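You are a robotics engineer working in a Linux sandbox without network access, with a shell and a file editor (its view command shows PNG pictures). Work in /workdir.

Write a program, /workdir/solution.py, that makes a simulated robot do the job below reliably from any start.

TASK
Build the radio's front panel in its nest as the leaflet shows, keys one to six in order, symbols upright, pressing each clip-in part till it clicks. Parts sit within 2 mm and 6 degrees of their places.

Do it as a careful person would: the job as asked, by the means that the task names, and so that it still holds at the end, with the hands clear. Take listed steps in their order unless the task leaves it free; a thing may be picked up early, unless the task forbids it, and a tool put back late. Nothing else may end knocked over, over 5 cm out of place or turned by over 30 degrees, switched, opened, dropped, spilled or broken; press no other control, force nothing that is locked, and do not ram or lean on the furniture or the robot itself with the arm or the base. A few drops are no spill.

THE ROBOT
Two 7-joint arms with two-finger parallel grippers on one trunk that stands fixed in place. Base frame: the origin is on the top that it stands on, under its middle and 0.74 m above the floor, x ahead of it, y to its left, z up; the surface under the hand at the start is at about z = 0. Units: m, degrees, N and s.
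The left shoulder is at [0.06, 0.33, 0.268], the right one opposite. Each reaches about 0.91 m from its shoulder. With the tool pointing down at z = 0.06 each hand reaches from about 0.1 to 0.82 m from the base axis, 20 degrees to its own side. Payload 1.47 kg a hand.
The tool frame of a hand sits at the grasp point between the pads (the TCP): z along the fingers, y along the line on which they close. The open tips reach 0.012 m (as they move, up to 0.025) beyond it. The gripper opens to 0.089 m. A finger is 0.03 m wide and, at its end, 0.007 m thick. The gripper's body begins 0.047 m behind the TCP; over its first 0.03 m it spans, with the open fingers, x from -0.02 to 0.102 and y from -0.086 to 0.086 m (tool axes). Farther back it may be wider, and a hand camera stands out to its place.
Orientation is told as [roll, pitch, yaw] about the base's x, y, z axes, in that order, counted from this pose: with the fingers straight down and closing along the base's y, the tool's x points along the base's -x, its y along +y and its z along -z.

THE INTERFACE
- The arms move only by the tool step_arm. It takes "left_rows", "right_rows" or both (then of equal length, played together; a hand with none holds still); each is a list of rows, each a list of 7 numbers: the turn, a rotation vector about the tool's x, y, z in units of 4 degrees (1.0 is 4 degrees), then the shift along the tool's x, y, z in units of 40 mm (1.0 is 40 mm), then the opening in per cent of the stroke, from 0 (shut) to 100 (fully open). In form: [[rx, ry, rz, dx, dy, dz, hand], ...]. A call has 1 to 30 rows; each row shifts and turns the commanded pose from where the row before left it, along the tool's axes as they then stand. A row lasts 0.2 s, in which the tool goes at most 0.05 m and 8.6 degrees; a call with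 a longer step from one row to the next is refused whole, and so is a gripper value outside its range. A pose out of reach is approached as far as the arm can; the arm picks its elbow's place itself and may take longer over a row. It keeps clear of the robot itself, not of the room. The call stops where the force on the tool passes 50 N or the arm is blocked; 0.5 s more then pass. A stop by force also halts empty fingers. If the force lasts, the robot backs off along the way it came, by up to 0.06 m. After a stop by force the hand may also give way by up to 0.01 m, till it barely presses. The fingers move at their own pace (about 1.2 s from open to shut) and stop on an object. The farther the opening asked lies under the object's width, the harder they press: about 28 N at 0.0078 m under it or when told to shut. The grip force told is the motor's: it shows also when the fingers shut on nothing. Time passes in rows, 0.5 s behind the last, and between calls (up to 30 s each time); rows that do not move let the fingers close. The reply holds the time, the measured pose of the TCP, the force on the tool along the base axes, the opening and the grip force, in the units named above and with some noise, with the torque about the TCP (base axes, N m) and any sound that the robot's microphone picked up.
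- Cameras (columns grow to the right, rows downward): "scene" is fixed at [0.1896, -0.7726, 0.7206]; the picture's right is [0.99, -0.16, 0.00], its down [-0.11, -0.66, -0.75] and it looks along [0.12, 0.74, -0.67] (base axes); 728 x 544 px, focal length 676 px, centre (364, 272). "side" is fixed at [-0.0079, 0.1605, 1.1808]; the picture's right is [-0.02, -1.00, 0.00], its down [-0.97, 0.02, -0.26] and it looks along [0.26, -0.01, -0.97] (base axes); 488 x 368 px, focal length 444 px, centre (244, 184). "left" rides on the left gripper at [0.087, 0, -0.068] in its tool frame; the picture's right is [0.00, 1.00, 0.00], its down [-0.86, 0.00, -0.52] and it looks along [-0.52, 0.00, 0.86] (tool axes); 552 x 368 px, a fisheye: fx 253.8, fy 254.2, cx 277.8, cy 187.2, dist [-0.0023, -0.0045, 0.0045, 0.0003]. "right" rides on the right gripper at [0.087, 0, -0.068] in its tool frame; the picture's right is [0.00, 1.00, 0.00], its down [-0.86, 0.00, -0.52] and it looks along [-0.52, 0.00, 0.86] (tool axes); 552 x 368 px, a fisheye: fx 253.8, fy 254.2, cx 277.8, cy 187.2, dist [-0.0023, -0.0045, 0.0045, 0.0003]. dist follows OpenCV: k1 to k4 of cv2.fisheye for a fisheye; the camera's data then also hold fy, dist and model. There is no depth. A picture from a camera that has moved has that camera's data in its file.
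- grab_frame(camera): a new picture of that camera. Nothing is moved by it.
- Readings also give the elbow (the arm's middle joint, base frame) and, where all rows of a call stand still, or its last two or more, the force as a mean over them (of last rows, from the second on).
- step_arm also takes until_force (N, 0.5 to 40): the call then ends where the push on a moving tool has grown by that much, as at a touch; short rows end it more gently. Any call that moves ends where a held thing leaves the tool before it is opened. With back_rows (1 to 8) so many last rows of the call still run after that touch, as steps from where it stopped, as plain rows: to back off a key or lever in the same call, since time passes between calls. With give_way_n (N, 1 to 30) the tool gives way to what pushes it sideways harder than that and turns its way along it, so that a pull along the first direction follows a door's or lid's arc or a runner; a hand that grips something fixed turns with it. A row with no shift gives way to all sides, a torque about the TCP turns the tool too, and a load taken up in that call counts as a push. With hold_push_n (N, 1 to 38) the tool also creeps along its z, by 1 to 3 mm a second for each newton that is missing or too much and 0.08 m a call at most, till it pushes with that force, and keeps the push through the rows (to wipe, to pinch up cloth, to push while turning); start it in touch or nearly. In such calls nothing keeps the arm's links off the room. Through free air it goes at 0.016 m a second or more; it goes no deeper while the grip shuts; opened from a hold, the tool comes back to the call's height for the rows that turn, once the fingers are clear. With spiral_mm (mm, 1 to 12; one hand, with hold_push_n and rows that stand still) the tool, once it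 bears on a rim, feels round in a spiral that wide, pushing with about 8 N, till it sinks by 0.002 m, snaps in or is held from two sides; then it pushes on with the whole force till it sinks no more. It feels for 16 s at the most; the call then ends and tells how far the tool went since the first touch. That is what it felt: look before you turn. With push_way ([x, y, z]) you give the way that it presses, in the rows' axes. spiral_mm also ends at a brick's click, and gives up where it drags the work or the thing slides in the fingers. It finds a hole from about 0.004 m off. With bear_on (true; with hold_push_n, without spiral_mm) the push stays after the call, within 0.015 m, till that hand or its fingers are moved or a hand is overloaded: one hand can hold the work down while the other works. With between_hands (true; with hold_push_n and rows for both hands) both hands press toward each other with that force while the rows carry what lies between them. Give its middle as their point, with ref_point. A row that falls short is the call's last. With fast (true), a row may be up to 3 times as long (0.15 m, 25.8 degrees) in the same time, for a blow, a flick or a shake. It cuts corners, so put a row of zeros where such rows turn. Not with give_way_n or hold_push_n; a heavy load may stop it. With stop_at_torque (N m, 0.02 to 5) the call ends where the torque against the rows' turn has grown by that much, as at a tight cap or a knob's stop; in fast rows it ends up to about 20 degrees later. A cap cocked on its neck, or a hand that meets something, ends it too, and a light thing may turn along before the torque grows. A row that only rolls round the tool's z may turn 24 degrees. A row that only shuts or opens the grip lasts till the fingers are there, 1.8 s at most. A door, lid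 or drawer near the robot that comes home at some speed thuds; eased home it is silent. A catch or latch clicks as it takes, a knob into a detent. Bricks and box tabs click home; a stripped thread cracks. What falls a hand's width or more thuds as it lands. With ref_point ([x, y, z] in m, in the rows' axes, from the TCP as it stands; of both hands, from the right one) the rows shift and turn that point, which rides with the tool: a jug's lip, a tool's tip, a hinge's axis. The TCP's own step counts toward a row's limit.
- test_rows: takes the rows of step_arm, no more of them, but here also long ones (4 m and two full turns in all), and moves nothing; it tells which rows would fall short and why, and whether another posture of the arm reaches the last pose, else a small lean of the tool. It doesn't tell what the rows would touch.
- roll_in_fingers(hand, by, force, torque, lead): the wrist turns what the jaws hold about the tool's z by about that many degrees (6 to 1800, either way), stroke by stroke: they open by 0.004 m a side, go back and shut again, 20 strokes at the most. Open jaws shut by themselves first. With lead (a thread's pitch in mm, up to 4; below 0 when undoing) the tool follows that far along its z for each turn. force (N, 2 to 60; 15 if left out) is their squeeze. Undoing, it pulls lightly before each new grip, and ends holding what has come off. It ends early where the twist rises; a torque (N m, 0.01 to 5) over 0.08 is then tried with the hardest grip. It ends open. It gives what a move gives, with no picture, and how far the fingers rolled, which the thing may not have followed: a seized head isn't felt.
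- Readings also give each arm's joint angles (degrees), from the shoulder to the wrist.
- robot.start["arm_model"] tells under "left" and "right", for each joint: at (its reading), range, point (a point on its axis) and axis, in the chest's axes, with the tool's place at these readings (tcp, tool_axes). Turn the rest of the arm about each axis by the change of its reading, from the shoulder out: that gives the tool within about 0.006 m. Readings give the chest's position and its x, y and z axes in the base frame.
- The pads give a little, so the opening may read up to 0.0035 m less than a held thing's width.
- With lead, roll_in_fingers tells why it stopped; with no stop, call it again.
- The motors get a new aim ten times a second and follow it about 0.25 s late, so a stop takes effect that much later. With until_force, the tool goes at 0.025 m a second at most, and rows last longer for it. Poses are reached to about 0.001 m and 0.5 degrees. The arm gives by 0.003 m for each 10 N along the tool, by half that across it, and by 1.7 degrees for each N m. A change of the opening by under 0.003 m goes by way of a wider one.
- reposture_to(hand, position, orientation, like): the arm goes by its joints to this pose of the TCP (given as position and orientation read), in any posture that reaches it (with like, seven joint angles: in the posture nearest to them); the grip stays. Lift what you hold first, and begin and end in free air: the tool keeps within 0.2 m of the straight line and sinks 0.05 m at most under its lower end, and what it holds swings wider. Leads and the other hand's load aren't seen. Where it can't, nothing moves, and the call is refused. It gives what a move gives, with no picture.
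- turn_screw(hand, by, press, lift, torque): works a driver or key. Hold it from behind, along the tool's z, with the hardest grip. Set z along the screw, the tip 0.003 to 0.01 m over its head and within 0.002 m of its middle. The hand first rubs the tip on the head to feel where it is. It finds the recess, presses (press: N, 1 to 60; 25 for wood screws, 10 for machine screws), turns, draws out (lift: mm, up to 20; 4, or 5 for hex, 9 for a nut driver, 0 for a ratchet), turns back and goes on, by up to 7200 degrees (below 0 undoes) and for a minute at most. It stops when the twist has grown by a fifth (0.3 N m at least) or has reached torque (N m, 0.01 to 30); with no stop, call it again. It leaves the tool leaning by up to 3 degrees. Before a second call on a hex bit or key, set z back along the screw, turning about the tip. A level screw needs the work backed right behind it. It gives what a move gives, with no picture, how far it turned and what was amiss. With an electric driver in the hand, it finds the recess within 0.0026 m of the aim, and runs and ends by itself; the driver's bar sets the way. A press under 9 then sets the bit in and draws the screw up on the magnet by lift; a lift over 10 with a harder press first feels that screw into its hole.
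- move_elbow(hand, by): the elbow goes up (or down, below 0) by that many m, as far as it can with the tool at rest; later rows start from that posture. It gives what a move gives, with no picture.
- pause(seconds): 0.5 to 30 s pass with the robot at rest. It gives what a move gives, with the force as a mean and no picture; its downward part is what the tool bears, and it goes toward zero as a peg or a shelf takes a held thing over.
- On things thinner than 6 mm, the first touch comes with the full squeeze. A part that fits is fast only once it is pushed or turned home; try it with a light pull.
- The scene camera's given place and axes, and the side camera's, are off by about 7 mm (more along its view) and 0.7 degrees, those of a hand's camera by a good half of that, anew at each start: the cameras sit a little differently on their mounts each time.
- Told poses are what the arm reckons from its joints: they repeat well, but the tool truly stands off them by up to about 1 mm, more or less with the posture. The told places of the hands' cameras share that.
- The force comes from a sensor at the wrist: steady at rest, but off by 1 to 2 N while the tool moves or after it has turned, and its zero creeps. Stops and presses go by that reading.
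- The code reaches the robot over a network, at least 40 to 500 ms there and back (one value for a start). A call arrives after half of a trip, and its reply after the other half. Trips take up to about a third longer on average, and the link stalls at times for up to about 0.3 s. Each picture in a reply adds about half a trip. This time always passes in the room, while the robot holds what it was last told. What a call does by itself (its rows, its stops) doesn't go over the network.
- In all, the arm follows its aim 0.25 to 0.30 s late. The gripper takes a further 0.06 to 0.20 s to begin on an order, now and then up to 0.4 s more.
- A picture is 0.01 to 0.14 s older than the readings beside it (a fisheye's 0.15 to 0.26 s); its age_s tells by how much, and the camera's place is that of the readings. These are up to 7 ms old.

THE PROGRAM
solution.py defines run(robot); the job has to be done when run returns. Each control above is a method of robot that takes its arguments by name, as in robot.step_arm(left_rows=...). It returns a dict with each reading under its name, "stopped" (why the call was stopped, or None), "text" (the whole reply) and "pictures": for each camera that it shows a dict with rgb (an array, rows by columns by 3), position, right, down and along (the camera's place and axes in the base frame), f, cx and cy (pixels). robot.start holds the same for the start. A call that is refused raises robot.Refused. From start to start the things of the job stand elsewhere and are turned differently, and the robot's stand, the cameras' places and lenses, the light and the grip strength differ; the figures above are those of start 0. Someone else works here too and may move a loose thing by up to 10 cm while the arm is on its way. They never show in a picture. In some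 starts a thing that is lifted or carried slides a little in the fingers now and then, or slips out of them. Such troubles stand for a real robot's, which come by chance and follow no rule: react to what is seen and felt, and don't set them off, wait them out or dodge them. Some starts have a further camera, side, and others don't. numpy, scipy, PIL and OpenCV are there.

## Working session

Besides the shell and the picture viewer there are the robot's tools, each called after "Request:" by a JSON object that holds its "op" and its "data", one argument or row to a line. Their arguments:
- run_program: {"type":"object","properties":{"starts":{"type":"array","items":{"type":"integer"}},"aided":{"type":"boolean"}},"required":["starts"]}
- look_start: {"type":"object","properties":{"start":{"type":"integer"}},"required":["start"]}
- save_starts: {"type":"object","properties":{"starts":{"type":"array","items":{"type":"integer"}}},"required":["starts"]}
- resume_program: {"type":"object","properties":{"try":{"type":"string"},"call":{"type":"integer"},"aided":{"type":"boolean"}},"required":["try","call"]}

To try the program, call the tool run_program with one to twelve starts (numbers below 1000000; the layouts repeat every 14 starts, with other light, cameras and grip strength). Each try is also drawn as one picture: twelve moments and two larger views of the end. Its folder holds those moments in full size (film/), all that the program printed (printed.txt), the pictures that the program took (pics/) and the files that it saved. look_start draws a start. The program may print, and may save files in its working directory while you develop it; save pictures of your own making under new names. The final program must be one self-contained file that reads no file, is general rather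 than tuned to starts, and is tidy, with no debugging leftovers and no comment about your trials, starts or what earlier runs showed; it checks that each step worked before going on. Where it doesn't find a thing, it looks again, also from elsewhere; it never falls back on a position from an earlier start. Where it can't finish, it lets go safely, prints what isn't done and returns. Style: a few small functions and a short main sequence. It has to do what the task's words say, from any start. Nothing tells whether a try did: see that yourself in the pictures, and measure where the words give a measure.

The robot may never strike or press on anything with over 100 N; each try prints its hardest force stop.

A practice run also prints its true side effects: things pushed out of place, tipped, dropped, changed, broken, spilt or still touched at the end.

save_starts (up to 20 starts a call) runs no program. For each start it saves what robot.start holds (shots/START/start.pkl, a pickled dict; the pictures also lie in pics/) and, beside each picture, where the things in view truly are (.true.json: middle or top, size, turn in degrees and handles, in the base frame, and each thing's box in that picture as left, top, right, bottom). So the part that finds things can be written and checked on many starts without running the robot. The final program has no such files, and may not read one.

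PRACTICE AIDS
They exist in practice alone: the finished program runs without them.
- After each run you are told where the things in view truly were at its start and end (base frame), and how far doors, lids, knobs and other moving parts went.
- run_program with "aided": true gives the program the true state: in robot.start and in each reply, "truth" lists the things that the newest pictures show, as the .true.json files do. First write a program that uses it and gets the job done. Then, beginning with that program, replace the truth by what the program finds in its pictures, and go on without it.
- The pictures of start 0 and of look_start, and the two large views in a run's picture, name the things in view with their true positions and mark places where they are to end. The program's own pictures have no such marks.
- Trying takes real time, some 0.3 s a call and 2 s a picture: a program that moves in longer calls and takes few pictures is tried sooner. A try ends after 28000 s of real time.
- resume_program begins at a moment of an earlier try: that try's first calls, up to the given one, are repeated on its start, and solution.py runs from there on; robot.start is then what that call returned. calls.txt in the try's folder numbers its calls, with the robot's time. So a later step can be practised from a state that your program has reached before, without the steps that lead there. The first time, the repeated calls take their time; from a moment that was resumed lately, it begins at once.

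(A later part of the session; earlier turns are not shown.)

```bash
cd /workdir && cat dv.py mock.py x_common.py nt.sh sh.sh t7.py tr.py; ls runs
```

```text
"dev helpers"
import glob,pickle,time,os,json,sys
for _f in sorted(glob.glob('/workdir/src/[a-h]_*.py')): exec(compile(open(_f).read(),_f,'exec'))
from vis import sheet,NOM
np.set_printoptions(suppress=True,precision=2,linewidth=220)
def toolof(d,s):
    T=pose(*d[s+'_position']); T[:3,:3]=Rotation.from_euler('xyz',d[s+'_orientation'],degrees=True).as_matrix(); return T@DOWN
def lv(f):
    d,l=pickle.load(open(f,'rb')); s=list(d['pictures'])[0]; return View(d['pictures'][s],toolof(l,s),NOM.copy(),l[s+'_finger_gap'],np.zeros((0,4)))
def sv(n,s):
    d=pickle.load(open(f'shots/{n}/start.pkl','rb')); return View(d['pictures'][s],toolof(d,s),NOM.copy(),d[s+'_finger_gap'],np.zeros((0,4)))
def over(v,things,z=2,crop=True,scene=(),gamma=0.8,found=False,text=None,pad=25):
    im=cv2.resize((255*(np.clip(v.rgb,0,255)/255)**gamma).astype(np.uint8)[...,::-1],None,fx=z,fy=z,interpolation=cv2.INTER_CUBIC); A=[]
    for shape,T in things:
        p,q,n,w=v.edges(shape,inv(v.camera)@T,1.5,scene)
        u=np.round((v.project(apply(T,p))+.5)*z-.5).astype(int); im[u[:,1],u[:,0]]=(0,0,255); A.append(u)
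        if found: u=np.round((q[w>0]+.5)*z-.5).astype(int); im[u[:,1],u[:,0]]=(0,255,0)
    A=np.vstack(A) if A else []
    if crop and len(A): a=np.maximum(A.min(0)-pad,0); b=A.max(0)+pad; im=im[a[1]:b[1],a[0]:b[0]].copy()
    if text: cv2.putText(im,text,(2,12),0,0.4,(0,255,255))
    return im
def xyy(T): return np.r_[T[:3,3]*1000,heading(T[:3,0])]
STARTS=sorted(int(x) for x in os.listdir('/workdir/shots'))
def rv(d,n,mount=None):
    "view n of a recorded run"
    s,p,l,tr=pickle.load(open(f'{d}/v{n:04d}.pkl','rb')); p['rgb']=cv2.imdecode(p['rgb'],1)
    if mount is None: mount=pickle.load(open(f'{d}/log.pkl','rb'))['cal'][s][0] if os.path.exists(f'{d}/log.pkl') else CAMERA
    v=View(p,toolof(l,s),mount,l[s+'_finger_gap'],np.zeros((0,4))); v.raw=p['rgb']; v.truth=tr; v.state=l; v.side=s; return v
def note(*a,**k): pass
class Rec:
    "a recorded run: cell at any call, views with body"
    class Refused(Exception): pass
    def __init__(s,d):
        s.dir=d if '/' in d else glob.glob(f'/workdir/runs/{d}*')[0]; s.L=pickle.load(open(s.dir+'/log.pkl','rb')); s.start=s.L['start']; s.log={n:(a,k,r) for n,a,k,r in s.L['log']}
        s.cell=Cell(s); s.cell.furnish(*s.L['scene'][:2]); s.pics=sorted(int(f[-8:-4]) for f in glob.glob(s.dir+'/v*.pkl'))
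        for a in s.cell.arms: a.mount,a.nest=s.L['cal'][a.side]
    def at(s,n):
        while n and 'left_position' not in s.log[n][2]: n-=1
        s.cell.state=s.log[n][2] if n else s.start; return s.cell
    def view(s,n):
        side=s.log[n][1]['camera']; c=s.at(n); a=c.arms[side=='right']; v=rv(s.dir,n,a.mount)
        v.body=np.vstack([c.stand,a.balls()[0,:len(ARM_BALLS)],*a.other.balls()]); return v
"kinematic mock robot rendering my own shapes; catches plain bugs"
import sys,glob,pickle,os,time
for _f in sorted(glob.glob('/workdir/src/[a-z]_*.py')): exec(compile(open(_f).read(),_f,'exec'))
from tr import truth
class Mock:
    class Refused(Exception): pass
    def __init__(s,n):
        s.start=pickle.load(open(f'/workdir/shots/{n}/start.pkl','rb')); s.d={k:v for k,v in s.start.items() if k!='pictures'}
        s.ch={k:Chain(s.start,k) for k in('left','right')}; s.T={k:s.ch[k].poses(np.array(s.d[k+'_joint angles']))[0] for k in s.ch}
        s.N=pose(0.295,-0.17,0,-45) if n%14 in(1,6,8,13) else pose(0.287,0.17,0,-90)
        s.fixed=[(NEST,s.N),([Prism(rect(420,305,0,152.5),-0.1,0,WHITE)],s.N@pose(0.03,0.265)@LEAFLET_LEAN)]; s.things=[]; s.held=None
        for t in truth(n):
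            p=next(p for p in PARTS if _NAMES[p.name] in t['name']); sh=list(p.shape)
            if p.symbol:
                for st in p.symbol:
                    st=np.reshape(st,(-1,2))/10
                    for a,b in zip(st,st[1:]):
                        u=(b-a)/norm(b-a)*.7; v=u[::-1]*[-1,1]; sh.append(Prism(np.array([a-u/2-v,b+u/2-v,b+u/2+v,a-u/2+v]),19,19.05,WHITE))
            s.things.append([sh,pose(*t['centre'][:2],0.01 if p.shape is GUIDE else 0,t['yaw']),p])
    def rep(s,k,**x):
        s.d=dict(s.d); T=s.T[k]; s.d[k+'_position']=T[:3,3].tolist(); s.d[k+'_orientation']=np.round(Rotation.from_matrix((T@DOWN)[:3,:3]).as_euler('xyz',degrees=True),1).tolist(); s.d.update(stopped=None,heard=None); s.d.update(x)
        if s.held and s.held[0]==k: s.held[1][1]=T@s.held[2]
        return s.d
    def pause(s,seconds): s.d['t']+=seconds; return s.rep('left')
    def reposture_to(s,hand,position,orientation,like):
        T=twist([*position,*Rotation.from_euler('xyz',orientation,degrees=True).as_rotvec()])@DOWN; q,ok=s.ch[hand].solve(T[None],np.array(like)); s.T[hand]=T
        s.d['t']=round(s.d['t']+1+abs(q[0]-s.d[hand+'_joint angles']).max()/45,1); return s.rep(hand,**{hand+'_joint angles':q[0].tolist()})
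    def step_arm(s,left_rows=None,right_rows=None,**o):
        k='left' if left_rows else 'right'; x={}
        for r in left_rows or right_rows:
            assert norm(r[3:6])*.04<=.05 and norm(r[:3])*4<=8.6,r
            s.T[k]=s.T[k]@twist([*np.multiply(r[3:6],.04),*np.radians(np.multiply(r[:3],4))]); s.rep(k); s.d['t']=round(s.d['t']+.2,1)
            if s.held and 'until_force' in o:
                p=s.held[1][2]; L=inv(s.N)@s.held[1][1]
                if L[2,3]<((p.seat[2]+p.fall)*MM if abs(L[0,3])<.12 and abs(L[1,3])<.07 else 0): x=dict(stopped='force',heard='snap'); break
        g=r[6]/100*STROKE
        if s.held and s.held[0]==k and g>s.held[1][2].width: s.held=None
        for t in s.things:
            if not s.held and g<t[2].width and norm(apply(s.T[k],(0,0,.025))-t[1][:3,3])<.016: s.held=(k,t,inv(s.T[k])@t[1])
        x[k+'_finger_gap']=s.held[1][2].width if s.held and s.held[0]==k else g
        x[k+'_joint angles']=s.ch[k].solve(s.T[k][None],np.array(s.d[k+'_joint angles']))[0][0].tolist()
        return s.rep(k,**x)
    def grab_frame(s,camera):
        p=dict(s.start['pictures'][camera]); v=View.__new__(View); v.focal=np.array([p['f'],p['fy']]); v.centre=np.array([p['cx'],p['cy']])-.4; v.bend=np.r_[p['dist'][::-1],1]; v.tool=s.T[camera]; v.mount=CAMERA
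        px=np.stack(np.meshgrid(np.arange(552),np.arange(368)),-1).reshape(-1,2); R=v.rays(px)@v.camera[:3,:3].T; col=np.tile(BENCH,(len(R),1)); dep=np.full(len(R),np.inf)
        for sh,T in s.fixed+[t[:2] for t in s.things]:
            c=T[:3,3]-v.eye; m=np.flatnonzero(norm(np.cross(R,c),axis=1)<extent(sh)); d,cc=trace([(sh,T)],v.eye,R[m]); b=d<dep[m]; dep[m[b]]=d[b]; col[m[b]]=np.nan_to_num(cc[b],nan=110)
        p['rgb']=np.uint8(cv2.GaussianBlur(col.reshape(368,552,3),(0,0),0.6)); return dict(pictures={camera:p})
if __name__=='__main__':
    m=Mock(int(sys.argv[1])); os.makedirs('/tmp/mock'+sys.argv[1],exist_ok=True); os.chdir('/tmp/mock'+sys.argv[1]); run(m)

def dev_cell(robot,nest=pose(0.287,0.170,0,-90),leaf=pose(0.069,0.185,0,-1)):
    cell=Cell(robot); cell.furnish(nest,nest@leaf@LEAFLET_LEAN)
    for a in cell.arms: a.nest=nest
    return cell
def tru(word): return [(t['centre'],t['yaw'],t['tilt'],t['foot_top_z']) for t in _DEV['truth'] if word in t['name']]
def rep(tag,arm,word): print(tag,_DEV['n'],arm.tool[:3,3]*1000,arm.reading('contact_force'),arm.gap,arm.reading('grasp_force'),arm.cell.state.get('heard'),(arm.cell.state['stopped'] or '')[12:60],tru(word))
#!/bin/sh
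grep -v "^      \.\|    symbol\|    examine" $1/notes.txt | cut -c1-${2:-170}
#!/bin/sh
# sh.sh dir from to [width]
awk -v a=$2 -v b=$3 '{ if (match($0,/#[0-9]+/)) { n=substr($0,RSTART+1,RLENGTH-1)+0; if (n>=a && n<=b) print } }' $1/notes.txt | grep -v "   examine\|   symbol\| guess" | sed 's/^      \. //; s/stopped in row \([0-9]*\) ([a-z]* hand): the force on the tool changed by as much as was asked; the commanded pose now[ l]*/UF\1 /' | cut -c1-${4:-200}
from dv import *
NAMES={"light guide": "guide", "display": "display", "power key": "power", "eject key": "eject", "bezel": "bezel", "slot trim": "trim","left ring": "ring", "left knob": "fascia knob","key 1":"number"}
ims=[]
for d in ('015_start0','015_start1'):
    R=Rec(d); c=R.cell; v=R.view(9); t=time.time()
    poses=[pose(yaw=heading(c.nest[:3, 0]) + yaw) @ LEAFLET_LEAN for yaw in np.arange(-15, 16, 1.5)]
    L,s=match(v,LEAFLET,poses,apply(c.nest,(0,.22,0)),0.2,0.004); print(xyy(inv(c.nest)@L),s,time.time()-t)
    c.furnish(c.nest,L); t=time.time()
    for n in R.pics[2:11]: c.map.add(R.view(n),c.scene)
    print('add',time.time()-t)
    f=c.map.features; ims.append(cv2.resize(np.uint8(np.dstack([f[...,0],(f[...,1]+.5)*(c.map.quality>.1),f[...,0]])*255)[::-1],None,fx=2,fy=2))
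    for p in PARTS:
        if p.name in NAMES:
            t=time.time(); H=list(c.map.hints(p.shape,p.poses(0.003)))
            print(p.name,[(round(float(s),2),'T' if any(NAMES[p.name] in x['name'] and norm(at[:2]-x['centre'][:2])<.015 for x in v.truth) else '') for s,at,_ in H],round(time.time()-t,1))
cv2.imwrite('v/a.png',sheet(ims))
import json,glob,pickle,sys
def truth(s):
    out={}
    for f in glob.glob(f'shots/{s}/pics/*.true.json'):
        for t in json.load(open(f))['things']:
            out[(t['name'],tuple(t.get('centre',t.get('top'))))]=t
    return sorted(out.values(),key=lambda t:t['name'])
if __name__=='__main__':
  for s in map(int,sys.argv[1:]):
    d=pickle.load(open(f'shots/{s}/start.pkl','rb'))
    print('==',s,d['left_position'],d['right_position'],d['left_orientation'],d['chest position'],d['chest axes'][0],list(d['pictures']))
    for t in truth(s):
        print('  ',t['name'][:18].ljust(18),t['centre'],t['yaw'],t['tilt'] or '', {k:v for k,v in t.items() if k not in('name','centre','yaw','tilt','box','size','foot_top_z')} or '', t['size'] if s<2 else '')
002_start6
003_start0
005_start14
006_start0
007_start28
008_start0
009_start0
010_start0
011_start0
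012_start0
013_start0
014_start0
015_start0
015_start1
016_start14
017_start14
018_start14
```

```bash
cd /workdir && python3 tr.py 0 1 2 3 4 5 6 7 8 9 10 11 12 13
```

```text
== 0 [0.4286, 0.1739, 0.2718] [0.4379, -0.1481, 0.2626] [0.0, 0.0, -0.1] [-0.0, -0.0, 0.268] [1.0, -0.0004, 0.0] ['scene', 'right', 'left', 'side']
   black bezel        [0.398, 0.531, 0.009] 180.0   [0.243, 0.132, 0.017]
   black fascia knob  [0.156, 0.078, 0.01] 6.0   [0.031, 0.031, 0.019]
   black fascia knob  [0.4, -0.369, 0.01] -71.0   [0.031, 0.031, 0.019]
   blue eject key     [0.174, -0.232, 0.01] 47.0   [0.022, 0.016, 0.019]
   display            [0.408, 0.137, 0.007] 68.0   [0.1, 0.044, 0.014]
   number five key    [0.291, -0.115, 0.01] -72.0   [0.016, 0.014, 0.019]
   number four key    [0.2, 0.01, 0.01] -120.0   [0.016, 0.014, 0.019]
   number one key     [0.149, -0.005, 0.01] -47.0   [0.016, 0.014, 0.019]
   number six key     [0.244, -0.078, 0.01] -91.0   [0.016, 0.014, 0.019]
   number three key   [0.205, -0.154, 0.01] -109.0   [0.016, 0.014, 0.019]
   number two key     [0.434, 0.045, 0.01] -74.0   [0.016, 0.014, 0.019]
   red power key      [0.175, -0.052, 0.01] -65.0   [0.028, 0.016, 0.019]
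   silver knob ring   [0.168, 0.331, 0.004] -47.0   [0.041, 0.041, 0.008]
   silver knob ring   [0.135, 0.424, 0.004] -3.0   [0.041, 0.041, 0.008]
   silver slot trim   [0.361, 0.382, 0.006] 56.0   [0.136, 0.01, 0.012]
   white light guide  [0.39, -0.192, 0.012] -108.0   [0.1, 0.044, 0.004]
== 1 [0.4585, -0.0613, 0.2354] [0.3979, -0.4855, 0.3075] [0.0, 0.1, 0.1] [-0.0001, 0.0003, 0.2681] [1.0, 0.0002, 0.0] ['scene', 'right', 'left', 'side']
   black bezel        [0.188, 0.206, 0.009] 20.0   [0.243, 0.132, 0.017]
   black fascia knob  [0.479, -0.537, 0.01] 165.0   [0.031, 0.031, 0.019]
   black fascia knob  [0.269, -0.392, 0.01] -12.0   [0.031, 0.031, 0.019]
   blue eject key     [0.511, -0.491, 0.01] -45.0   [0.022, 0.016, 0.019]
   display            [0.709, -0.264, 0.007] 179.0   [0.1, 0.044, 0.014]
   number five key    [0.42, -0.291, 0.01] 37.0   [0.016, 0.014, 0.019]
   number four key    [0.353, -0.388, 0.01] -72.0   [0.016, 0.014, 0.019]
   number one key     [0.389, -0.352, 0.01] -96.0   [0.016, 0.014, 0.019]
   number six key     [0.547, -0.23, 0.01] -40.0   [0.016, 0.014, 0.019]
   number three key   [0.537, -0.275, 0.01] -133.0   [0.016, 0.014, 0.019]
   number two key     [0.426, -0.12, 0.01] -76.0   [0.016, 0.014, 0.019]
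   red power key      [0.347, -0.455, 0.01] -30.0   [0.028, 0.016, 0.019]
   silver knob ring   [-0.065, -0.116, 0.004] 173.0   [0.041, 0.041, 0.008]
   silver knob ring   [0.085, -0.146, 0.004] 110.0   [0.041, 0.041, 0.008]
   silver slot trim   [0.171, -0.307, 0.006] -54.0   [0.136, 0.01, 0.012]
   white light guide  [0.616, -0.361, 0.012] -58.0   [0.1, 0.044, 0.004]
== 2 [0.4298, 0.171, 0.2729] [0.3582, -0.1581, 0.3251] [-0.1, 0.0, 0.0] [0.0, -0.0, 0.268] [1.0, -0.0004, 0.0] ['scene', 'right', 'left', 'side']
   black bezel        [0.367, 0.465, 0.009] -90.0   
   black fascia knob  [0.512, -0.306, 0.01] 180.0   
   black fascia knob  [0.479, -0.122, 0.01] 3.0   
   blue eject key     [0.206, -0.164, 0.01] -74.0   
   display            [0.067, -0.109, 0.007] 60.0   
   number five key    [0.348, -0.095, 0.01] -93.0   
   number four key    [0.278, -0.057, 0.01] -66.0   
   number one key     [0.139, 0.024, 0.01] -176.0   
   number six key     [0.239, -0.105, 0.01] -83.0   
   number three key   [0.207, -0.082, 0.01] -92.0   
   number two key     [0.331, 0.004, 0.01] -98.0   
   red power key      [0.267, -0.188, 0.01] -117.0   
   silver knob ring   [0.164, 0.352, 0.004] -138.0   
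   silver knob ring   [0.251, 0.559, 0.004] -37.0   
   silver slot trim   [0.386, 0.02, 0.006] -105.0   
   white light guide  [0.4, -0.118, 0.008] -89.0 7  
== 3 [0.3615, 0.1508, 0.3335] [0.3748, -0.1141, 0.2974] [0.0, 0.0, 0.0] [0.0002, -0.0001, 0.268] [1.0, 0.0, 0.0] ['scene', 'right', 'left', 'side']
   black bezel        [0.405, 0.502, 0.009] -93.0   
   black fascia knob  [0.374, -0.112, 0.01] -27.0   
   black fascia knob  [0.494, -0.121, 0.01] 104.0   
   blue eject key     [0.386, -0.048, 0.01] -49.0   
   display            [0.436, 0.058, 0.007] -94.0   
   number five key    [0.145, -0.145, 0.01] -84.0   
   number four key    [0.224, -0.057, 0.01] -96.0   
   number one key     [0.135, -0.052, 0.01] 68.0   
   number six key     [0.327, -0.095, 0.01] -64.0   
   number three key   [0.307, -0.152, 0.01] 89.0   
   number two key     [0.329, -0.026, 0.01] -99.0   
   red power key      [0.259, -0.117, 0.01] -60.0   
   silver knob ring   [0.215, 0.478, 0.004] 163.0   
   silver knob ring   [0.233, 0.619, 0.004] -136.0   
   silver slot trim   [0.15, 0.259, 0.006] -76.0   
   white light guide  [0.371, -0.213, 0.012] -91.0   
== 4 [0.4274, 0.1773, 0.2619] [0.4194, -0.1952, 0.2872] [0.0, 0.0, -0.1] [0.0, 0.0002, 0.2681] [1.0, -0.0004, 0.0] ['scene', 'right', 'left', 'side']
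   black bezel        [0.548, 0.467, 0.009] 13.0   
   black fascia knob  [0.374, -0.029, 0.01] 151.0   
   black fascia knob  [0.466, -0.271, 0.01] -47.0   
   blue eject key     [0.306, -0.227, 0.01] -99.0   
   display            [0.098, -0.128, 0.007] -136.0   
   number five key    [0.219, -0.143, 0.01] -69.0   
   number four key    [0.142, -0.014, 0.01] -58.0   
   number one key     [0.179, -0.006, 0.01] -161.0   
   number six key     [0.288, -0.026, 0.01] -75.0   
   number three key   [0.354, -0.079, 0.01] -111.0   
   number two key     [0.214, -0.003, 0.01] -111.0   
   red power key      [0.204, -0.216, 0.01] -108.0   
   silver knob ring   [0.137, 0.212, 0.004] -174.0   
   silver knob ring   [0.426, 0.321, 0.004] -35.0   
   silver slot trim   [0.284, 0.441, 0.006] -168.0   
   white light guide  [0.39, -0.199, 0.012] -87.0   
== 5 [0.3763, 0.1081, 0.3539] [0.4243, -0.1853, 0.2769] [0.1, 0.1, -0.1] [0.0001, -0.0, 0.2679] [1.0, -0.0004, 0.0] ['scene', 'right', 'left', 'side']
   black bezel        [0.451, 0.414, 0.009] 7.0   
   black fascia knob  [0.244, -0.296, 0.01] 149.0   
   black fascia knob  [0.512, -0.277, 0.01] 121.0   
   blue eject key     [0.26, -0.229, 0.01] -71.0   
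   display            [0.382, -0.075, 0.007] 89.0   
   number five key    [0.235, -0.132, 0.01] -95.0   
   number four key    [0.161, 0.119, 0.01] -89.0   
   number one key     [0.4, 0.046, 0.01] -94.0   
   number six key     [0.259, -0.019, 0.01] -103.0   
   number three key   [0.194, -0.12, 0.01] -110.0   
   number two key     [0.219, -0.033, 0.01] -84.0   
   red power key      [0.305, -0.096, 0.01] -93.0   
   silver knob ring   [0.14, 0.263, 0.004] -141.0   
   silver knob ring   [0.242, 0.541, 0.004] -147.0   
   silver slot trim   [0.284, 0.692, 0.006] 132.0   
   white light guide  [0.394, -0.193, 0.012] -91.0   
== 6 [0.5029, -0.0085, 0.2588] [0.3946, -0.429, 0.3049] [0.0, 0.0, 0.0] [-0.0, -0.0, 0.2679] [1.0, 0.0002, 0.0] ['scene', 'right', 'left', 'side']
   black bezel        [0.155, 0.124, 0.009] -66.0   
   black fascia knob  [0.233, -0.286, 0.01] 106.0   
   black fascia knob  [0.551, -0.53, 0.01] -168.0   
   blue eject key     [0.458, -0.472, 0.01] -61.0   
   display            [0.331, -0.471, 0.007] 33.0   
   number five key    [0.387, -0.408, 0.01] -76.0   
   number four key    [0.254, -0.339, 0.01] 36.0   
   number one key     [0.517, -0.262, 0.01] -121.0   
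   number six key     [0.539, -0.213, 0.01] -10.0   
   number three key   [0.478, -0.272, 0.01] -30.0   
   number two key     [0.425, -0.35, 0.01] -33.0   
   red power key      [0.568, -0.443, 0.01] -24.0   
   silver knob ring   [0.44, -0.047, 0.004] -89.0   
   silver knob ring   [0.112, -0.234, 0.004] 83.0   
   silver slot trim   [-0.056, -0.095, 0.006] 96.0   
   white light guide  [0.609, -0.3, 0.007] -21.0 14  
== 7 [0.36, 0.1544, 0.3203] [0.4212, -0.1926, 0.3069] [0.0, 0.0, 0.0] [-0.0001, -0.0002, 0.2679] [1.0, -0.0004, 0.0] ['scene', 'right', 'left', 'side']
   black bezel        [0.473, 0.49, 0.009] 5.0   
   black fascia knob  [0.117, -0.019, 0.01] 96.0   
   black fascia knob  [0.321, -0.288, 0.01] 62.0   
   blue eject key     [0.207, -0.148, 0.01] -23.0   
   display            [0.521, -0.084, 0.007] -4.0   
   number five key    [0.152, -0.108, 0.01] -81.0   
   number four key    [0.166, 0.046, 0.01] -96.0   
   number one key     [0.181, -0.048, 0.01] -151.0   
   number six key     [0.441, 0.031, 0.01] -58.0   
   number three key   [0.432, -0.009, 0.01] -48.0   
   number two key     [0.351, -0.015, 0.01] -73.0   
   red power key      [0.231, -0.23, 0.01] -131.0   
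   silver knob ring   [0.21, 0.479, 0.004] -124.0   
   silver knob ring   [0.301, 0.542, 0.004] -37.0   
   silver slot trim   [0.062, 0.483, 0.006] -80.0   
   white light guide  [0.387, -0.118, 0.008] -98.0 6  
== 8 [0.4628, -0.0032, 0.3281] [0.4266, -0.4782, 0.2665] [0.0, 0.0, 0.0] [0.0, 0.0, 0.268] [1.0, 0.0002, 0.0] ['scene', 'right', 'left', 'side']
   black bezel        [0.154, 0.129, 0.009] -37.0   
   black fascia knob  [0.343, -0.518, 0.01] -27.0   
   black fascia knob  [0.402, -0.451, 0.01] 173.0   
   blue eject key     [0.544, -0.312, 0.01] 140.0   
   display            [0.239, -0.369, 0.007] 30.0   
   number five key    [0.465, -0.261, 0.01] -126.0   
   number four key    [0.442, -0.294, 0.01] -7.0   
   number one key     [0.327, -0.376, 0.01] -15.0   
   number six key     [0.523, -0.35, 0.01] -69.0   
   number three key   [0.416, -0.372, 0.01] -51.0   
   number two key     [0.488, -0.231, 0.01] -47.0   
   red power key      [0.602, -0.435, 0.01] -115.0   
   silver knob ring   [-0.173, 0.023, 0.004] 67.0   
   silver knob ring   [0.026, -0.097, 0.004] 27.0   
   silver slot trim   [0.368, -0.084, 0.006] -25.0   
   white light guide  [0.637, -0.375, 0.012] -57.0   
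== 9 [0.4536, 0.2926, 0.2657] [0.4446, -0.1278, 0.256] [0.0, 0.0, 0.0] [-0.0, 0.0, 0.2681] [1.0, -0.0004, 0.0] ['scene', 'right', 'left', 'side']
   black bezel        [0.435, 0.588, 0.009] -174.0   
   black fascia knob  [0.127, -0.139, 0.01] -123.0   
   black fascia knob  [0.392, -0.042, 0.01] -166.0   
   blue eject key     [0.442, -0.087, 0.01] -68.0   
   display            [0.131, -0.014, 0.007] 89.0   
   number five key    [0.275, -0.125, 0.01] -106.0   
   number four key    [0.241, -0.025, 0.01] -64.0   
   number one key     [0.226, -0.095, 0.01] -93.0   
   number six key     [0.401, -0.093, 0.01] -62.0   
   number three key   [0.295, -0.008, 0.01] -76.0   
   number two key     [0.436, 0.079, 0.01] -70.0   
   red power key      [0.332, -0.194, 0.01] -165.0   
   silver knob ring   [0.179, 0.341, 0.004] -157.0   
   silver knob ring   [0.243, 0.425, 0.004] 20.0   
   silver slot trim   [0.426, 0.248, 0.006] 114.0   
   white light guide  [0.481, -0.195, 0.002] -110.0   
== 10 [0.4036, 0.2262, 0.3253] [0.3835, -0.0769, 0.2906] [0.1, 0.0, 0.0] [0.0001, -0.0, 0.2679] [1.0, -0.0004, 0.0] ['scene', 'right', 'left', 'side']
   black bezel        [0.363, 0.444, 0.009] -169.0   
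   black fascia knob  [0.502, -0.125, 0.01] -22.0   
   black fascia knob  [0.104, 0.015, 0.01] 176.0   
   blue eject key     [0.202, -0.18, 0.01] -90.0   
   display            [0.422, -0.01, 0.007] -111.0   
   number five key    [0.209, -0.12, 0.01] -138.0   
   number four key    [0.32, -0.004, 0.01] -74.0   
   number one key     [0.163, -0.057, 0.01] 96.0   
   number six key     [0.329, -0.085, 0.01] -70.0   
   number three key   [0.355, -0.019, 0.01] -86.0   
   number two key     [0.415, 0.078, 0.01] -93.0   
   red power key      [0.256, -0.145, 0.01] -70.0   
   silver knob ring   [0.196, 0.613, 0.004] 1.0   
   silver knob ring   [0.167, 0.327, 0.004] 166.0   
   silver slot trim   [0.341, 0.655, 0.006] -126.0   
   white light guide  [0.364, -0.189, 0.012] -90.0   
== 11 [0.5584, 0.3166, 0.2564] [0.4456, -0.1263, 0.2719] [0.0, 0.0, 0.0] [-0.0001, -0.0, 0.268] [1.0, -0.0004, 0.0] ['scene', 'right', 'left', 'side']
   black bezel        [0.533, 0.469, 0.009] 55.0   
   black fascia knob  [0.146, 0.037, 0.01] -94.0   
   black fascia knob  [0.158, -0.086, 0.01] -113.0   
   blue eject key     [0.319, -0.163, 0.01] -80.0   
   display            [0.408, -0.045, 0.007] 84.0   
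   number five key    [0.216, -0.147, 0.01] -91.0   
   number four key    [0.257, -0.026, 0.01] -83.0   
   number one key     [0.211, -0.067, 0.01] -82.0   
   number six key     [0.346, -0.051, 0.01] -71.0   
   number three key   [0.256, -0.08, 0.01] -83.0   
   number two key     [0.436, 0.057, 0.01] -126.0   
   red power key      [0.147, -0.138, 0.01] -78.0   
   silver knob ring   [0.253, 0.423, 0.004] -168.0   
   silver knob ring   [0.142, 0.567, 0.004] -100.0   
   silver slot trim   [0.248, 0.571, 0.006] 102.0   
   white light guide  [0.388, -0.181, 0.012] -91.0   
== 12 [0.3505, 0.1741, 0.3325] [0.3812, -0.0897, 0.3484] [0.1, 0.0, -0.1] [0.0001, 0.0, 0.2679] [1.0, 0.0, 0.0] ['scene', 'right', 'left', 'side']
   black bezel        [0.392, 0.472, 0.009] -92.0   
   black fascia knob  [0.417, -0.076, 0.01] -120.0   
   black fascia knob  [0.156, -0.143, 0.01] -125.0   
   blue eject key     [0.209, -0.085, 0.01] 107.0   
   display            [0.115, 0.205, 0.007] -122.0   
   number five key    [0.369, -0.094, 0.01] -107.0   
   number four key    [0.161, 0.083, 0.01] -66.0   
   number one key     [0.375, -0.027, 0.01] -73.0   
   number six key     [0.309, -0.117, 0.01] -64.0   
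   number three key   [0.223, -0.138, 0.01] 62.0   
   number two key     [0.423, 0.046, 0.01] -113.0   
   red power key      [0.295, -0.165, 0.01] -77.0   
   silver knob ring   [0.419, 0.208, 0.004] -74.0   
   silver knob ring   [0.221, 0.624, 0.004] -122.0   
   silver slot trim   [0.189, 0.431, 0.006] 12.0   
   white light guide  [0.377, -0.184, 0.012] -94.0   
== 13 [0.4628, 0.0069, 0.258] [0.4076, -0.494, 0.2761] [0.0, 0.0, 0.0] [0.0, 0.0, 0.268] [1.0, 0.0, 0.0] ['scene', 'right', 'left', 'side']
   black bezel        [0.13, 0.096, 0.009] 150.0   
   black fascia knob  [0.569, -0.488, 0.01] -12.0   
   black fascia knob  [0.608, -0.255, 0.01] -52.0   
   blue eject key     [0.534, -0.32, 0.01] -38.0   
   display            [0.414, -0.093, 0.007] 163.0   
   number five key    [0.394, -0.478, 0.01] -155.0   
   number four key    [0.411, -0.322, 0.01] -15.0   
   number one key     [0.388, -0.403, 0.01] -44.0   
   number six key     [0.372, -0.345, 0.01] -21.0   
   number three key   [0.447, -0.307, 0.01] -16.0   
   number two key     [0.512, -0.253, 0.01] -58.0   
   red power key      [0.495, -0.387, 0.01] -15.0   
   silver knob ring   [-0.069, -0.06, 0.004] -172.0   
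   silver knob ring   [-0.046, 0.225, 0.004] 177.0   
   silver slot trim   [-0.037, -0.155, 0.006] 17.0   
   white light guide  [0.624, -0.362, 0.012] -55.0   
```

View /workdir/start0/pics/000_scene.png

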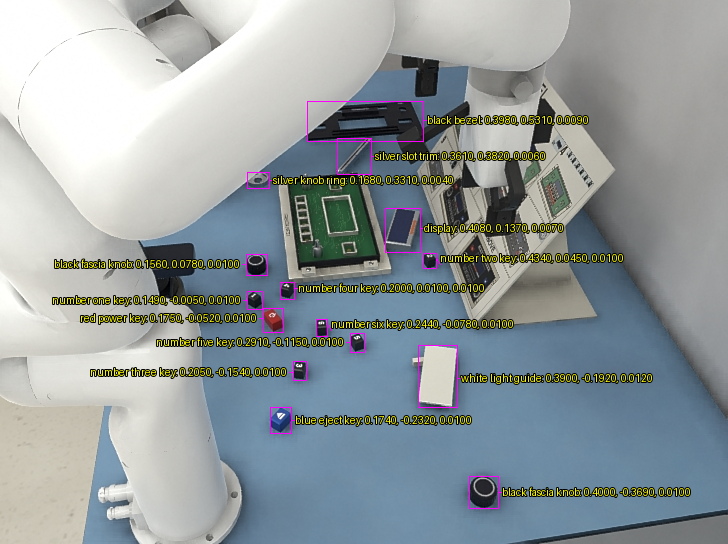

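```bash
cd /workdir && ./nt.sh runs/015_start0 190 | head -150
```

```text
16s #9 leaflet <147.6 295.3 6.8 | 60.0 -0.2 -0.7> 0.931 0.771
35s #21 calibrate left <286.7 169.7 0.0 | 0.0 0.0 -90.1> [ 1.21  3.45 -6.57  3.04 -1.74  6.77] 0.869
59s #35 calibrate right <286.5 169.5 0.0 | 0.0 0.0 -89.8> [ 1.34  0.95 -2.05  1.41  6.06 -4.49] 0.826
59s #35 == light guide 
59s #35  guess 0.849 [0.49 0.14 0.  ]
73s #38  close <511.1 144.6 10.0 | 0.0 0.0 -12.9> 0.228 1 1  TRUE [ 390. -192.   12.] -108.0 0
73s #38  guess 0.872 [0.57 0.18 0.01]
86s #41  close <578.7 161.1 0.0 | 0.0 0.0 -89.8> 0.826 1 1  TRUE [ 390. -192.   12.] -108.0 0
86s #41 == light guide 
86s #41  guess 0.826 [ 0.39 -0.19  0.01]
98s #44  close <389.2 -192.5 10.0 | 0.0 0.0 71.7> 0.974 1 1  TRUE [ 390. -192.   12.] -108.0 0
104s #48  hover <389.3 -192.5 10.0 | 0.0 0.0 71.8> 0.941 right 5  TRUE [ 390. -192.   12.] -108.0 0
112s #52 == display 
112s #52  guess 0 None
117s #55  guess 0.853 [0.41 0.14 0.01]
127s #58  close <407.4 136.5 0.0 | 0.0 0.0 68.4> 0.840 1 1  TRUE [408. 137.   7.] 68.0 0
133s #62  hover <407.2 136.7 0.0 | 0.0 0.0 68.6> 0.763 right 7  TRUE [408. 137.   7.] 68.0 0
147s #70  held <-0.0 0.0 0.0 | -0.0 -0.1 0.1> 0.819  TRUE [302. 169.  79.] -90.0 0
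150s #72  entry <1.2 0.4 -5.8 | 0.3 0.1 -0.3>  TRUE [302. 169.  37.] -90.0 0
153s #73  down <-0.3 -0.3 0.2 | 0.1 -0.0 -0.2>  TRUE [303. 170.  31.] -90.0 0
157s #76 == key 1 
157s #76  guess 0.821 [0.15 0.07 0.01]
167s #81  close <155.7 85.5 0.0 | 0.0 0.0 -176.9> 0.626 0.378 -0.095  TRUE [149.  -5.  10.] -47.0 0
167s #81  guess 0.820 [ 0.29 -0.12  0.01]
175s #85  close <289.8 -113.5 0.0 | 0.0 0.0 107.8> 0.826 0.487 -0.455  TRUE [149.  -5.  10.] -47.0 0
175s #85  guess 0.916 [ 0.15 -0.    0.01]
185s #88  close <149.4 -5.5 0.0 | 0.0 0.0 -47.4> 0.885 0.962 0.321  TRUE [149.  -5.  10.] -47.0 0
190s #92  hover <149.4 -5.5 0.0 | 0.0 0.0 -46.6> 0.944 right 0  TRUE [149.  -5.  10.] -47.0 0
200s #99  held <0.7 -0.0 -0.0 | 0.0 -4.6 -0.1> 0.737  TRUE [241. 225.  82.] -90.0 0
203s #101  entry <0.2 0.0 -9.1 | 0.2 -0.2 -0.1>  TRUE [241. 225.  39.] -90.0 0
207s #102  down <0.5 0.3 -0.9 | 0.2 -0.2 0.0>  TRUE [241. 225.  31.] -90.0 0
209s #103  more <0.5 0.3 -0.9 | 0.2 -0.2 0.0>  TRUE [241. 225.  31.] -90.0 0
211s #104  more <0.5 0.3 -0.9 | 0.2 -0.2 0.0>  TRUE [241. 225.  31.] -90.0 0
218s #106  spiral <-0.4 -0.5 0.3 | -0.2 -0.1 -0.1>  TRUE [241. 225.  30.] -90.0 0
222s #109 == key 2 
222s #109  guess 1.006 [0.43 0.04 0.01]
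231s #113  close <433.1 44.9 0.0 | 0.0 0.0 -73.0> 0.708 0.954 0.228  TRUE [434.  45.  10.] -74.0 0
231s #113  guess 0.573 [ 0.21 -0.15  0.01]
240s #116  guess 0.573 [ 0.21 -0.15  0.01]
253s #121  guess 0.820 [0.51 0.58 0.01]
260s #124  close <509.1 590.4 0.0 | 0.0 0.0 179.3> 0.726 0.188 -0.056  TRUE [434.  45.  10.] -74.0 0
260s #124  guess 0.847 [0.4  0.59 0.01]
268s #127  close <380.7 595.4 0.0 | 0.0 0.0 -176.7> 0.699 0.289 -0.069  TRUE [434.  45.  10.] -74.0 0
268s #127  guess 0.818 [0.51 0.47 0.01]
276s #130  close <509.8 472.0 0.0 | 0.0 0.0 -91.1> 0.708 0.269 -0.127  TRUE [434.  45.  10.] -74.0 0
276s #130  guess 0.795 [0.43 0.59 0.01]
284s #133  close <419.8 592.9 0.0 | 0.0 0.0 -104.5> 0.680 0.218 -0.029  TRUE [434.  45.  10.] -74.0 0
284s #133  guess 0.817 [0.42 0.59 0.01]
292s #136  close <417.0 590.1 0.0 | 0.0 0.0 161.0> 0.667 0.293 -0.023  TRUE [434.  45.  10.] -74.0 0
292s #136  guess 0.786 [0.38 0.59 0.01]
299s #139  close <363.9 592.2 0.0 | 0.0 0.0 -103.8> 0.672 0.243 -0.035  TRUE [434.  45.  10.] -74.0 0
299s #139  guess 0.887 [0.35 0.59 0.01]
307s #142  close <356.4 590.5 0.0 | 0.0 0.0 -83.5> 0.642 0.237 -0.084  TRUE [434.  45.  10.] -74.0 0
307s #142  guess 0.573 [ 0.21 -0.15  0.01]
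315s #145  guess 0.573 [ 0.21 -0.15  0.01]
324s #148 == key 2 
324s #148  guess 0 None
328s #151  guess 0.820 [0.43 0.05 0.01]
335s #154  close <433.0 45.1 0.0 | 0.0 0.0 -73.1> 0.727 0.955 0.219  TRUE [434.  45.  10.] -74.0 0
340s #158  hover <433.7 44.6 0.0 | 0.0 0.0 -73.9> 0.958 right 0  TRUE [434.  45.  10.] -74.0 0
356s #167  held <-0.2 -0.0 -0.0 | 0.0 1.7 0.1> 0.700  TRUE [240. 202.  82.] -89.0 0
358s #169  entry <0.1 0.7 -8.7 | 0.0 -0.1 0.2>  TRUE [241. 203.  39.] -90.0 0
362s #170  down <0.3 0.6 -0.7 | 0.0 -0.1 0.2>  TRUE [241. 203.  31.] -90.0 0
364s #171  more <0.3 0.7 -0.8 | 0.0 -0.1 0.2>  TRUE [241. 203.  31.] -90.0 0
366s #172  more <0.3 0.8 -0.8 | 0.0 -0.1 0.2>  TRUE [241. 203.  31.] -90.0 0
371s #174  spiral <0.0 1.1 0.5 | 0.3 -0.1 0.2>  TRUE [241. 203.  30.] -90.0 0
375s #177 == key 3 
375s #177  guess 0.820 [ 0.21 -0.16  0.01]
383s #180  close <205.2 -154.5 0.0 | 0.0 0.0 -109.2> 0.848 0.932 0.191  TRUE [ 205. -154.   10.] -109.0 0
389s #184  hover <205.0 -154.5 0.0 | 0.0 0.0 -108.6> 0.958 right 1  TRUE [ 205. -154.   10.] -109.0 0
400s #191  held <0.2 0.3 -0.0 | 0.0 -0.1 -0.2> 0.484  TRUE [241. 180.  82.] -90.0 1
403s #193  entry <-2.4 0.0 -8.7 | -0.2 -0.4 0.1>  TRUE [241. 181.  39.] -90.0 1
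407s #194  down <0.3 0.0 -0.9 | -0.1 -0.5 -0.0>  TRUE [241. 181.  31.] -90.0 1
408s #195  more <0.3 -0.1 -0.9 | -0.1 -0.4 -0.0>  TRUE [241. 181.  31.] -90.0 1
410s #196  more <0.3 0.0 -0.9 | -0.1 -0.5 -0.0>  TRUE [241. 181.  31.] -90.0 1
414s #198  spiral <-0.2 0.2 0.6 | 0.6 0.8 -0.1>  TRUE [241. 181.  30.] -90.0 0
418s #201 == key 4 
418s #201  guess 0.823 [0.15 0.07 0.01]
427s #204  close <154.1 87.1 0.0 | 0.0 0.0 86.1> 0.588 0.428 -0.001  TRUE [200.  10.  10.] -120.0 0
427s #204  guess 0.820 [0.6  0.24 0.01]
437s #208  close <618.4 237.7 0.0 | 0.0 0.0 175.7> 0.479 0.223 -0.099  TRUE [200.  10.  10.] -120.0 0
437s #208  guess 0.850 [0.69 0.24 0.01]
446s #211  close <683.8 253.3 0.0 | 0.0 0.0 0.4> 0.424 0.388 -0.027  TRUE [200.  10.  10.] -120.0 0
446s #211  guess 0.815 [0.46 0.47 0.01]
458s #215  close <442.6 475.2 0.0 | 0.0 0.0 88.6> 0.703 0.292 -0.029  TRUE [200.  10.  10.] -120.0 0
458s #215  guess 0.814 [0.51 0.54 0.01]
466s #218  close <511.2 524.1 0.0 | 0.0 0.0 178.3> 0.741 0.236 -0.039  TRUE [200.  10.  10.] -120.0 0
466s #218  guess 0.774 [0.3  0.49 0.01]
474s #221  close <303.2 478.9 0.0 | 0.0 0.0 178.8> 0.688 0.244 -0.018  TRUE [200.  10.  10.] -120.0 0
474s #221  guess 0.763 [0.38 0.59 0.01]
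482s #224  close <368.1 595.1 0.0 | 0.0 0.0 -110.7> 0.654 0.233 -0.045  TRUE [200.  10.  10.] -120.0 0
482s #224  guess 0.769 [0.34 0.59 0.01]
490s #227  close <329.3 588.5 0.0 | 0.0 0.0 91.5> 0.716 0.235 -0.067  TRUE [200.  10.  10.] -120.0 0
490s #227  guess 0.791 [0.29 0.59 0.01]
499s #230  close <285.5 592.4 0.0 | 0.0 0.0 -90.5> 0.758 0.163 -0.063  TRUE [200.  10.  10.] -120.0 0
499s #230  guess 0.758 [0.4  0.59 0.01]
506s #233  close <402.0 592.3 0.0 | 0.0 0.0 -101.6> 0.644 0.272 -0.081  TRUE [200.  10.  10.] -120.0 0
506s #233  guess 0.765 [0.46 0.59 0.01]
514s #236  close <472.1 586.8 0.0 | 0.0 0.0 178.4> 0.761 0.205 -0.100  TRUE [200.  10.  10.] -120.0 0
514s #236  guess 0.868 [0.43 0.59 0.01]
522s #239  close <424.3 593.6 0.0 | 0.0 0.0 4.8> 0.653 0.216 -0.150  TRUE [200.  10.  10.] -120.0 0
522s #239 == key 4 
522s #239  guess 0 None
527s #242  guess 0.835 [0.2  0.01 0.01]
534s #245  close <199.6 9.3 0.0 | 0.0 0.0 -120.1> 0.836 0.966 0.419  TRUE [200.  10.  10.] -120.0 0
539s #249  hover <199.8 8.8 0.0 | 0.0 0.0 -119.3> 0.958 right 0  TRUE [200.  10.  10.] -120.0 0
550s #256  held <0.7 0.0 0.0 | -0.0 -3.4 0.0> 0.750  TRUE [241. 159.  82.] -90.0 0
553s #258  entry <0.3 -0.0 -9.3 | -0.1 -0.1 0.2>  TRUE [241. 159.  39.] -89.0 0
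556s #259  down <0.3 0.4 -0.9 | -0.1 -0.1 0.2>  TRUE [241. 159.  31.] -90.0 0
558s #260  more <0.3 0.5 -0.9 | -0.1 -0.1 0.2>  TRUE [241. 159.  31.] -90.0 0
560s #261  more <0.3 0.5 -0.9 | -0.1 -0.1 0.2>  TRUE [241. 159.  31.] -90.0 0
563s #263  spiral <-0.0 0.3 0.2 | -0.0 -0.1 0.1>  TRUE [241. 159.  30.] -90.0 0
567s #266 == key 5 
567s #266  guess 0.919 [ 0.29 -0.12  0.01]
574s #269  close <290.4 -115.4 0.0 | 0.0 0.0 -72.3> 0.874 0.951 0.059  TRUE [ 291. -115.   10.] -72.0 0
579s #273  hover <290.3 -115.1 0.0 | 0.0 0.0 -72.6> 0.958 right 0  TRUE [ 291. -115.   10.] -72.0 0
590s #280  held <0.5 0.0 0.0 | -0.0 -0.4 0.0> 0.300  TRUE [241. 137.  82.] -89.0 1
592s #282  entry <0.1 -0.2 -9.0 | 0.2 -0.2 -0.1>  TRUE [241. 137.  39.] -89.0 1
596s #283  down <0.7 -0.2 -0.9 | 0.2 -0.1 -0.1>  TRUE [241. 137.  31.] -89.0 1
598s #284  more <0.7 -0.2 -0.9 | 0.2 -0.1 -0.1>  TRUE [241. 137.  31.] -89.0 1
600s #285  more <0.7 -0.2 -0.9 | 0.2 -0.1 -0.1>  TRUE [241. 137.  31.] -89.0 1
606s #287  spiral <0.3 -0.5 0.3 | -0.2 0.3 -0.1>  TRUE [241. 137.  30.] -90.0 0
610s #290 == key 6 
610s #290  guess 1.009 [ 0.24 -0.08  0.01]
617s #293  close <243.2 -79.1 0.0 | 0.0 0.0 -90.9> 0.841 0.951 0.178  TRUE [244. -78.  10.] -91.0 0
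622s #297  hover <243.5 -78.9 0.0 | 0.0 0.0 -91.1> 0.915 right 0  TRUE [244. -78.  10.] -91.0 0
633s #304  held <1.4 0.0 0.0 | -0.0 -5.2 0.1> 0.857  TRUE [241. 114.  82.] -90.0 0
636s #306  entry <0.0 0.4 -9.2 | 0.2 0.0 0.1>  TRUE [242. 115.  39.] -90.0 0
640s #307  down <0.5 0.1 -0.6 | 0.2 0.0 0.1>  TRUE [241. 115.  31.] -90.0 0
642s #308  more <0.5 0.1 -0.6 | 0.2 0.0 0.1>  TRUE [241. 115.  31.] -90.0 0
643s #309  more <0.5 0.1 -0.6 | 0.2 0.0 0.1>  TRUE [241. 115.  31.] -90.0 0
646s #311  spiral <-0.0 0.1 0.5 | 0.5 -0.1 -0.1>  TRUE [241. 115.  30.] -90.0 0
650s #314 == power key 
650s #314  guess 1.017 [ 0.17 -0.05  0.01]
658s #317  close <174.5 -52.4 0.0 | 0.0 0.0 -64.0> 0.788 0.894 0.191  TRUE [175. -52.  10.] -65.0 0
664s #321  hover <174.5 -51.8 0.0 | 0.0 0.0 -64.9> 0.966 right 5  TRUE [175. -52.  10.] -65.0 0
676s #328  held <0.4 -0.4 0.0 | -0.0 0.3 -0.1> 0.625  TRUE [306. 262.  81.] -90.0 0
678s #330  entry <-0.9 -0.5 -9.0 | 0.2 0.2 0.3>  TRUE [307. 263.  39.] -90.0 0
682s #331  down <-0.8 -0.8 -0.7 | 0.1 0.2 0.2>  TRUE [307. 262.  31.] -90.0 0
684s #332  more <-0.8 -0.8 -0.7 | 0.1 0.2 0.2>  TRUE [307. 262.  31.] -90.0 0
686s #333  more <-0.8 -0.8 -0.7 | 0.1 0.2 0.2>  TRUE [307. 262.  31.] -90.0 0
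693s #335  spiral <-0.4 -0.5 0.4 | 0.4 0.3 0.1>  TRUE [307. 262.  30.] -90.0 0
697s #338 == eject key 
697s #338  guess 1.389 [ 0.17 -0.23  0.01]
705s #341  close <174.3 -232.0 0.0 | 0.0 0.0 47.2> 0.855 0.977 0.786  TRUE [ 174. -232.   10.] 47.0 0
716s #347  hover <173.9 -232.0 0.0 | 0.0 0.0 46.7> 0.877 left 5  TRUE [ 174. -232.   10.] 47.0 0
729s #354  held <-0.1 -0.0 0.0 | 0.0 0.1 0.2> 0.545  TRUE [307.  77.  82.] -90.0 0
732s #356  entry <0.1 -0.7 -9.3 | -0.1 -0.2 -0.2>  TRUE [308.  78.  39.] -90.0 0
734s #357  down <0.4 -0.3 -4.0 | -0.1 -0.2 -0.2>  TRUE [308.  77.  34.] -90.0 0
736s #358  more <0.3 -0.2 -3.9 | -0.1 -0.2 -0.2>  TRUE [308.  77.  34.] -90.0 0
```

```bash
cd /workdir && cat x2.py; cat runs/018_start14/printed.txt | cut -c1-220 | head -60
```

```text
OFF=(1.5,3,2)
def dev_main(robot):
    cell=dev_cell(robot); L,R=cell.arms; R.opening=0.04
    R.aim=np.array([[-0.0, 1.0, 0.0, 0.303], [1.0, 0.0, 0.0, 0.17], [0.0, 0.0, -1.0, 0.05509], [0.0, 0.0, 0.0, 1.0]]); A=R.aim
    R.slide(A@pose(OFF[0]*MM,OFF[1]*MM,0,OFF[2])); R.push(0.012,3); rep('touch',R,'guide'); R.grip(0.0476); rep('open',R,'guide')
    R.slide(pose(z=0.01)@A); R.grip(0); R.push(0.025,3); rep('feel',R,'guide')
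    for d in ((0,1),(0,-2),(0,1),(1,0),(-2,0),(1,0)):
        R.step([[0,0,0,d[0]*0.001/0.04,d[1]*0.001/0.04,0]]*4,hold_push_n=4); rep(f'rub {d}',R,'guide')
touch 2 [306.1 171.7  50.9] [0.0, 0.1, 0.5] 0.044 8.2 None ow 7 (right hand): the force on the tool changed [([0.306, 0.173, 0.03], -92.0, 0, [0.028, 0.032])]
open 3 [306.1 171.7  50.9] [0.0, 0.0, 0.1] 0.0475 0.1 None  [([0.304, 0.173, 0.028], -92.0, 6, [0.021, 0.035])]
feel 6 [303.1 170.4  52.9] [0.1, -0.1, 0.5] 0.0 15.0 None ow 15 (right hand): the force on the tool change [([0.303, 0.173, 0.026], -90.0, 4, [0.02, 0.032])]
rub (0, 1) 7 [306.  171.5  52.7] [-2.7, -1.0, 4.2] 0.0 15.0 None  [([0.303, 0.174, 0.026], -90.0, 4, [0.02, 0.032])]
rub (0, -2) 8 [302.5 170.   52.7] [2.6, -1.0, 4.6] 0.0 15.0 None  [([0.303, 0.173, 0.026], -90.0, 4, [0.02, 0.032])]
rub (0, 1) 9 [302.8 170.7  52.8] [-1.2, -1.2, 4.6] 0.0 14.5 None  [([0.303, 0.174, 0.026], -90.0, 4, [0.02, 0.032])]
rub (1, 0) 10 [303.  174.5  52.9] [-0.6, -0.3, 3.6] 0.0 15.0 None  [([0.303, 0.178, 0.026], -90.0, 5, [0.02, 0.032])]
rub (-2, 0) 11 [303.6 165.3  50. ] [-0.1, 0.1, -0.1] 0.0 17.3 None  [([0.303, 0.17, 0.022], -90.0, 0, [0.02, 0.024])]
rub (1, 0) 12 [303.6 169.8  48.3] [-0.6, -3.9, 6.6] 0.0 14.8 None  [([0.303, 0.17, 0.022], -90.0, 0, [0.02, 0.024])]
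dev: robot time 214.7 real 39 cpu 1
```

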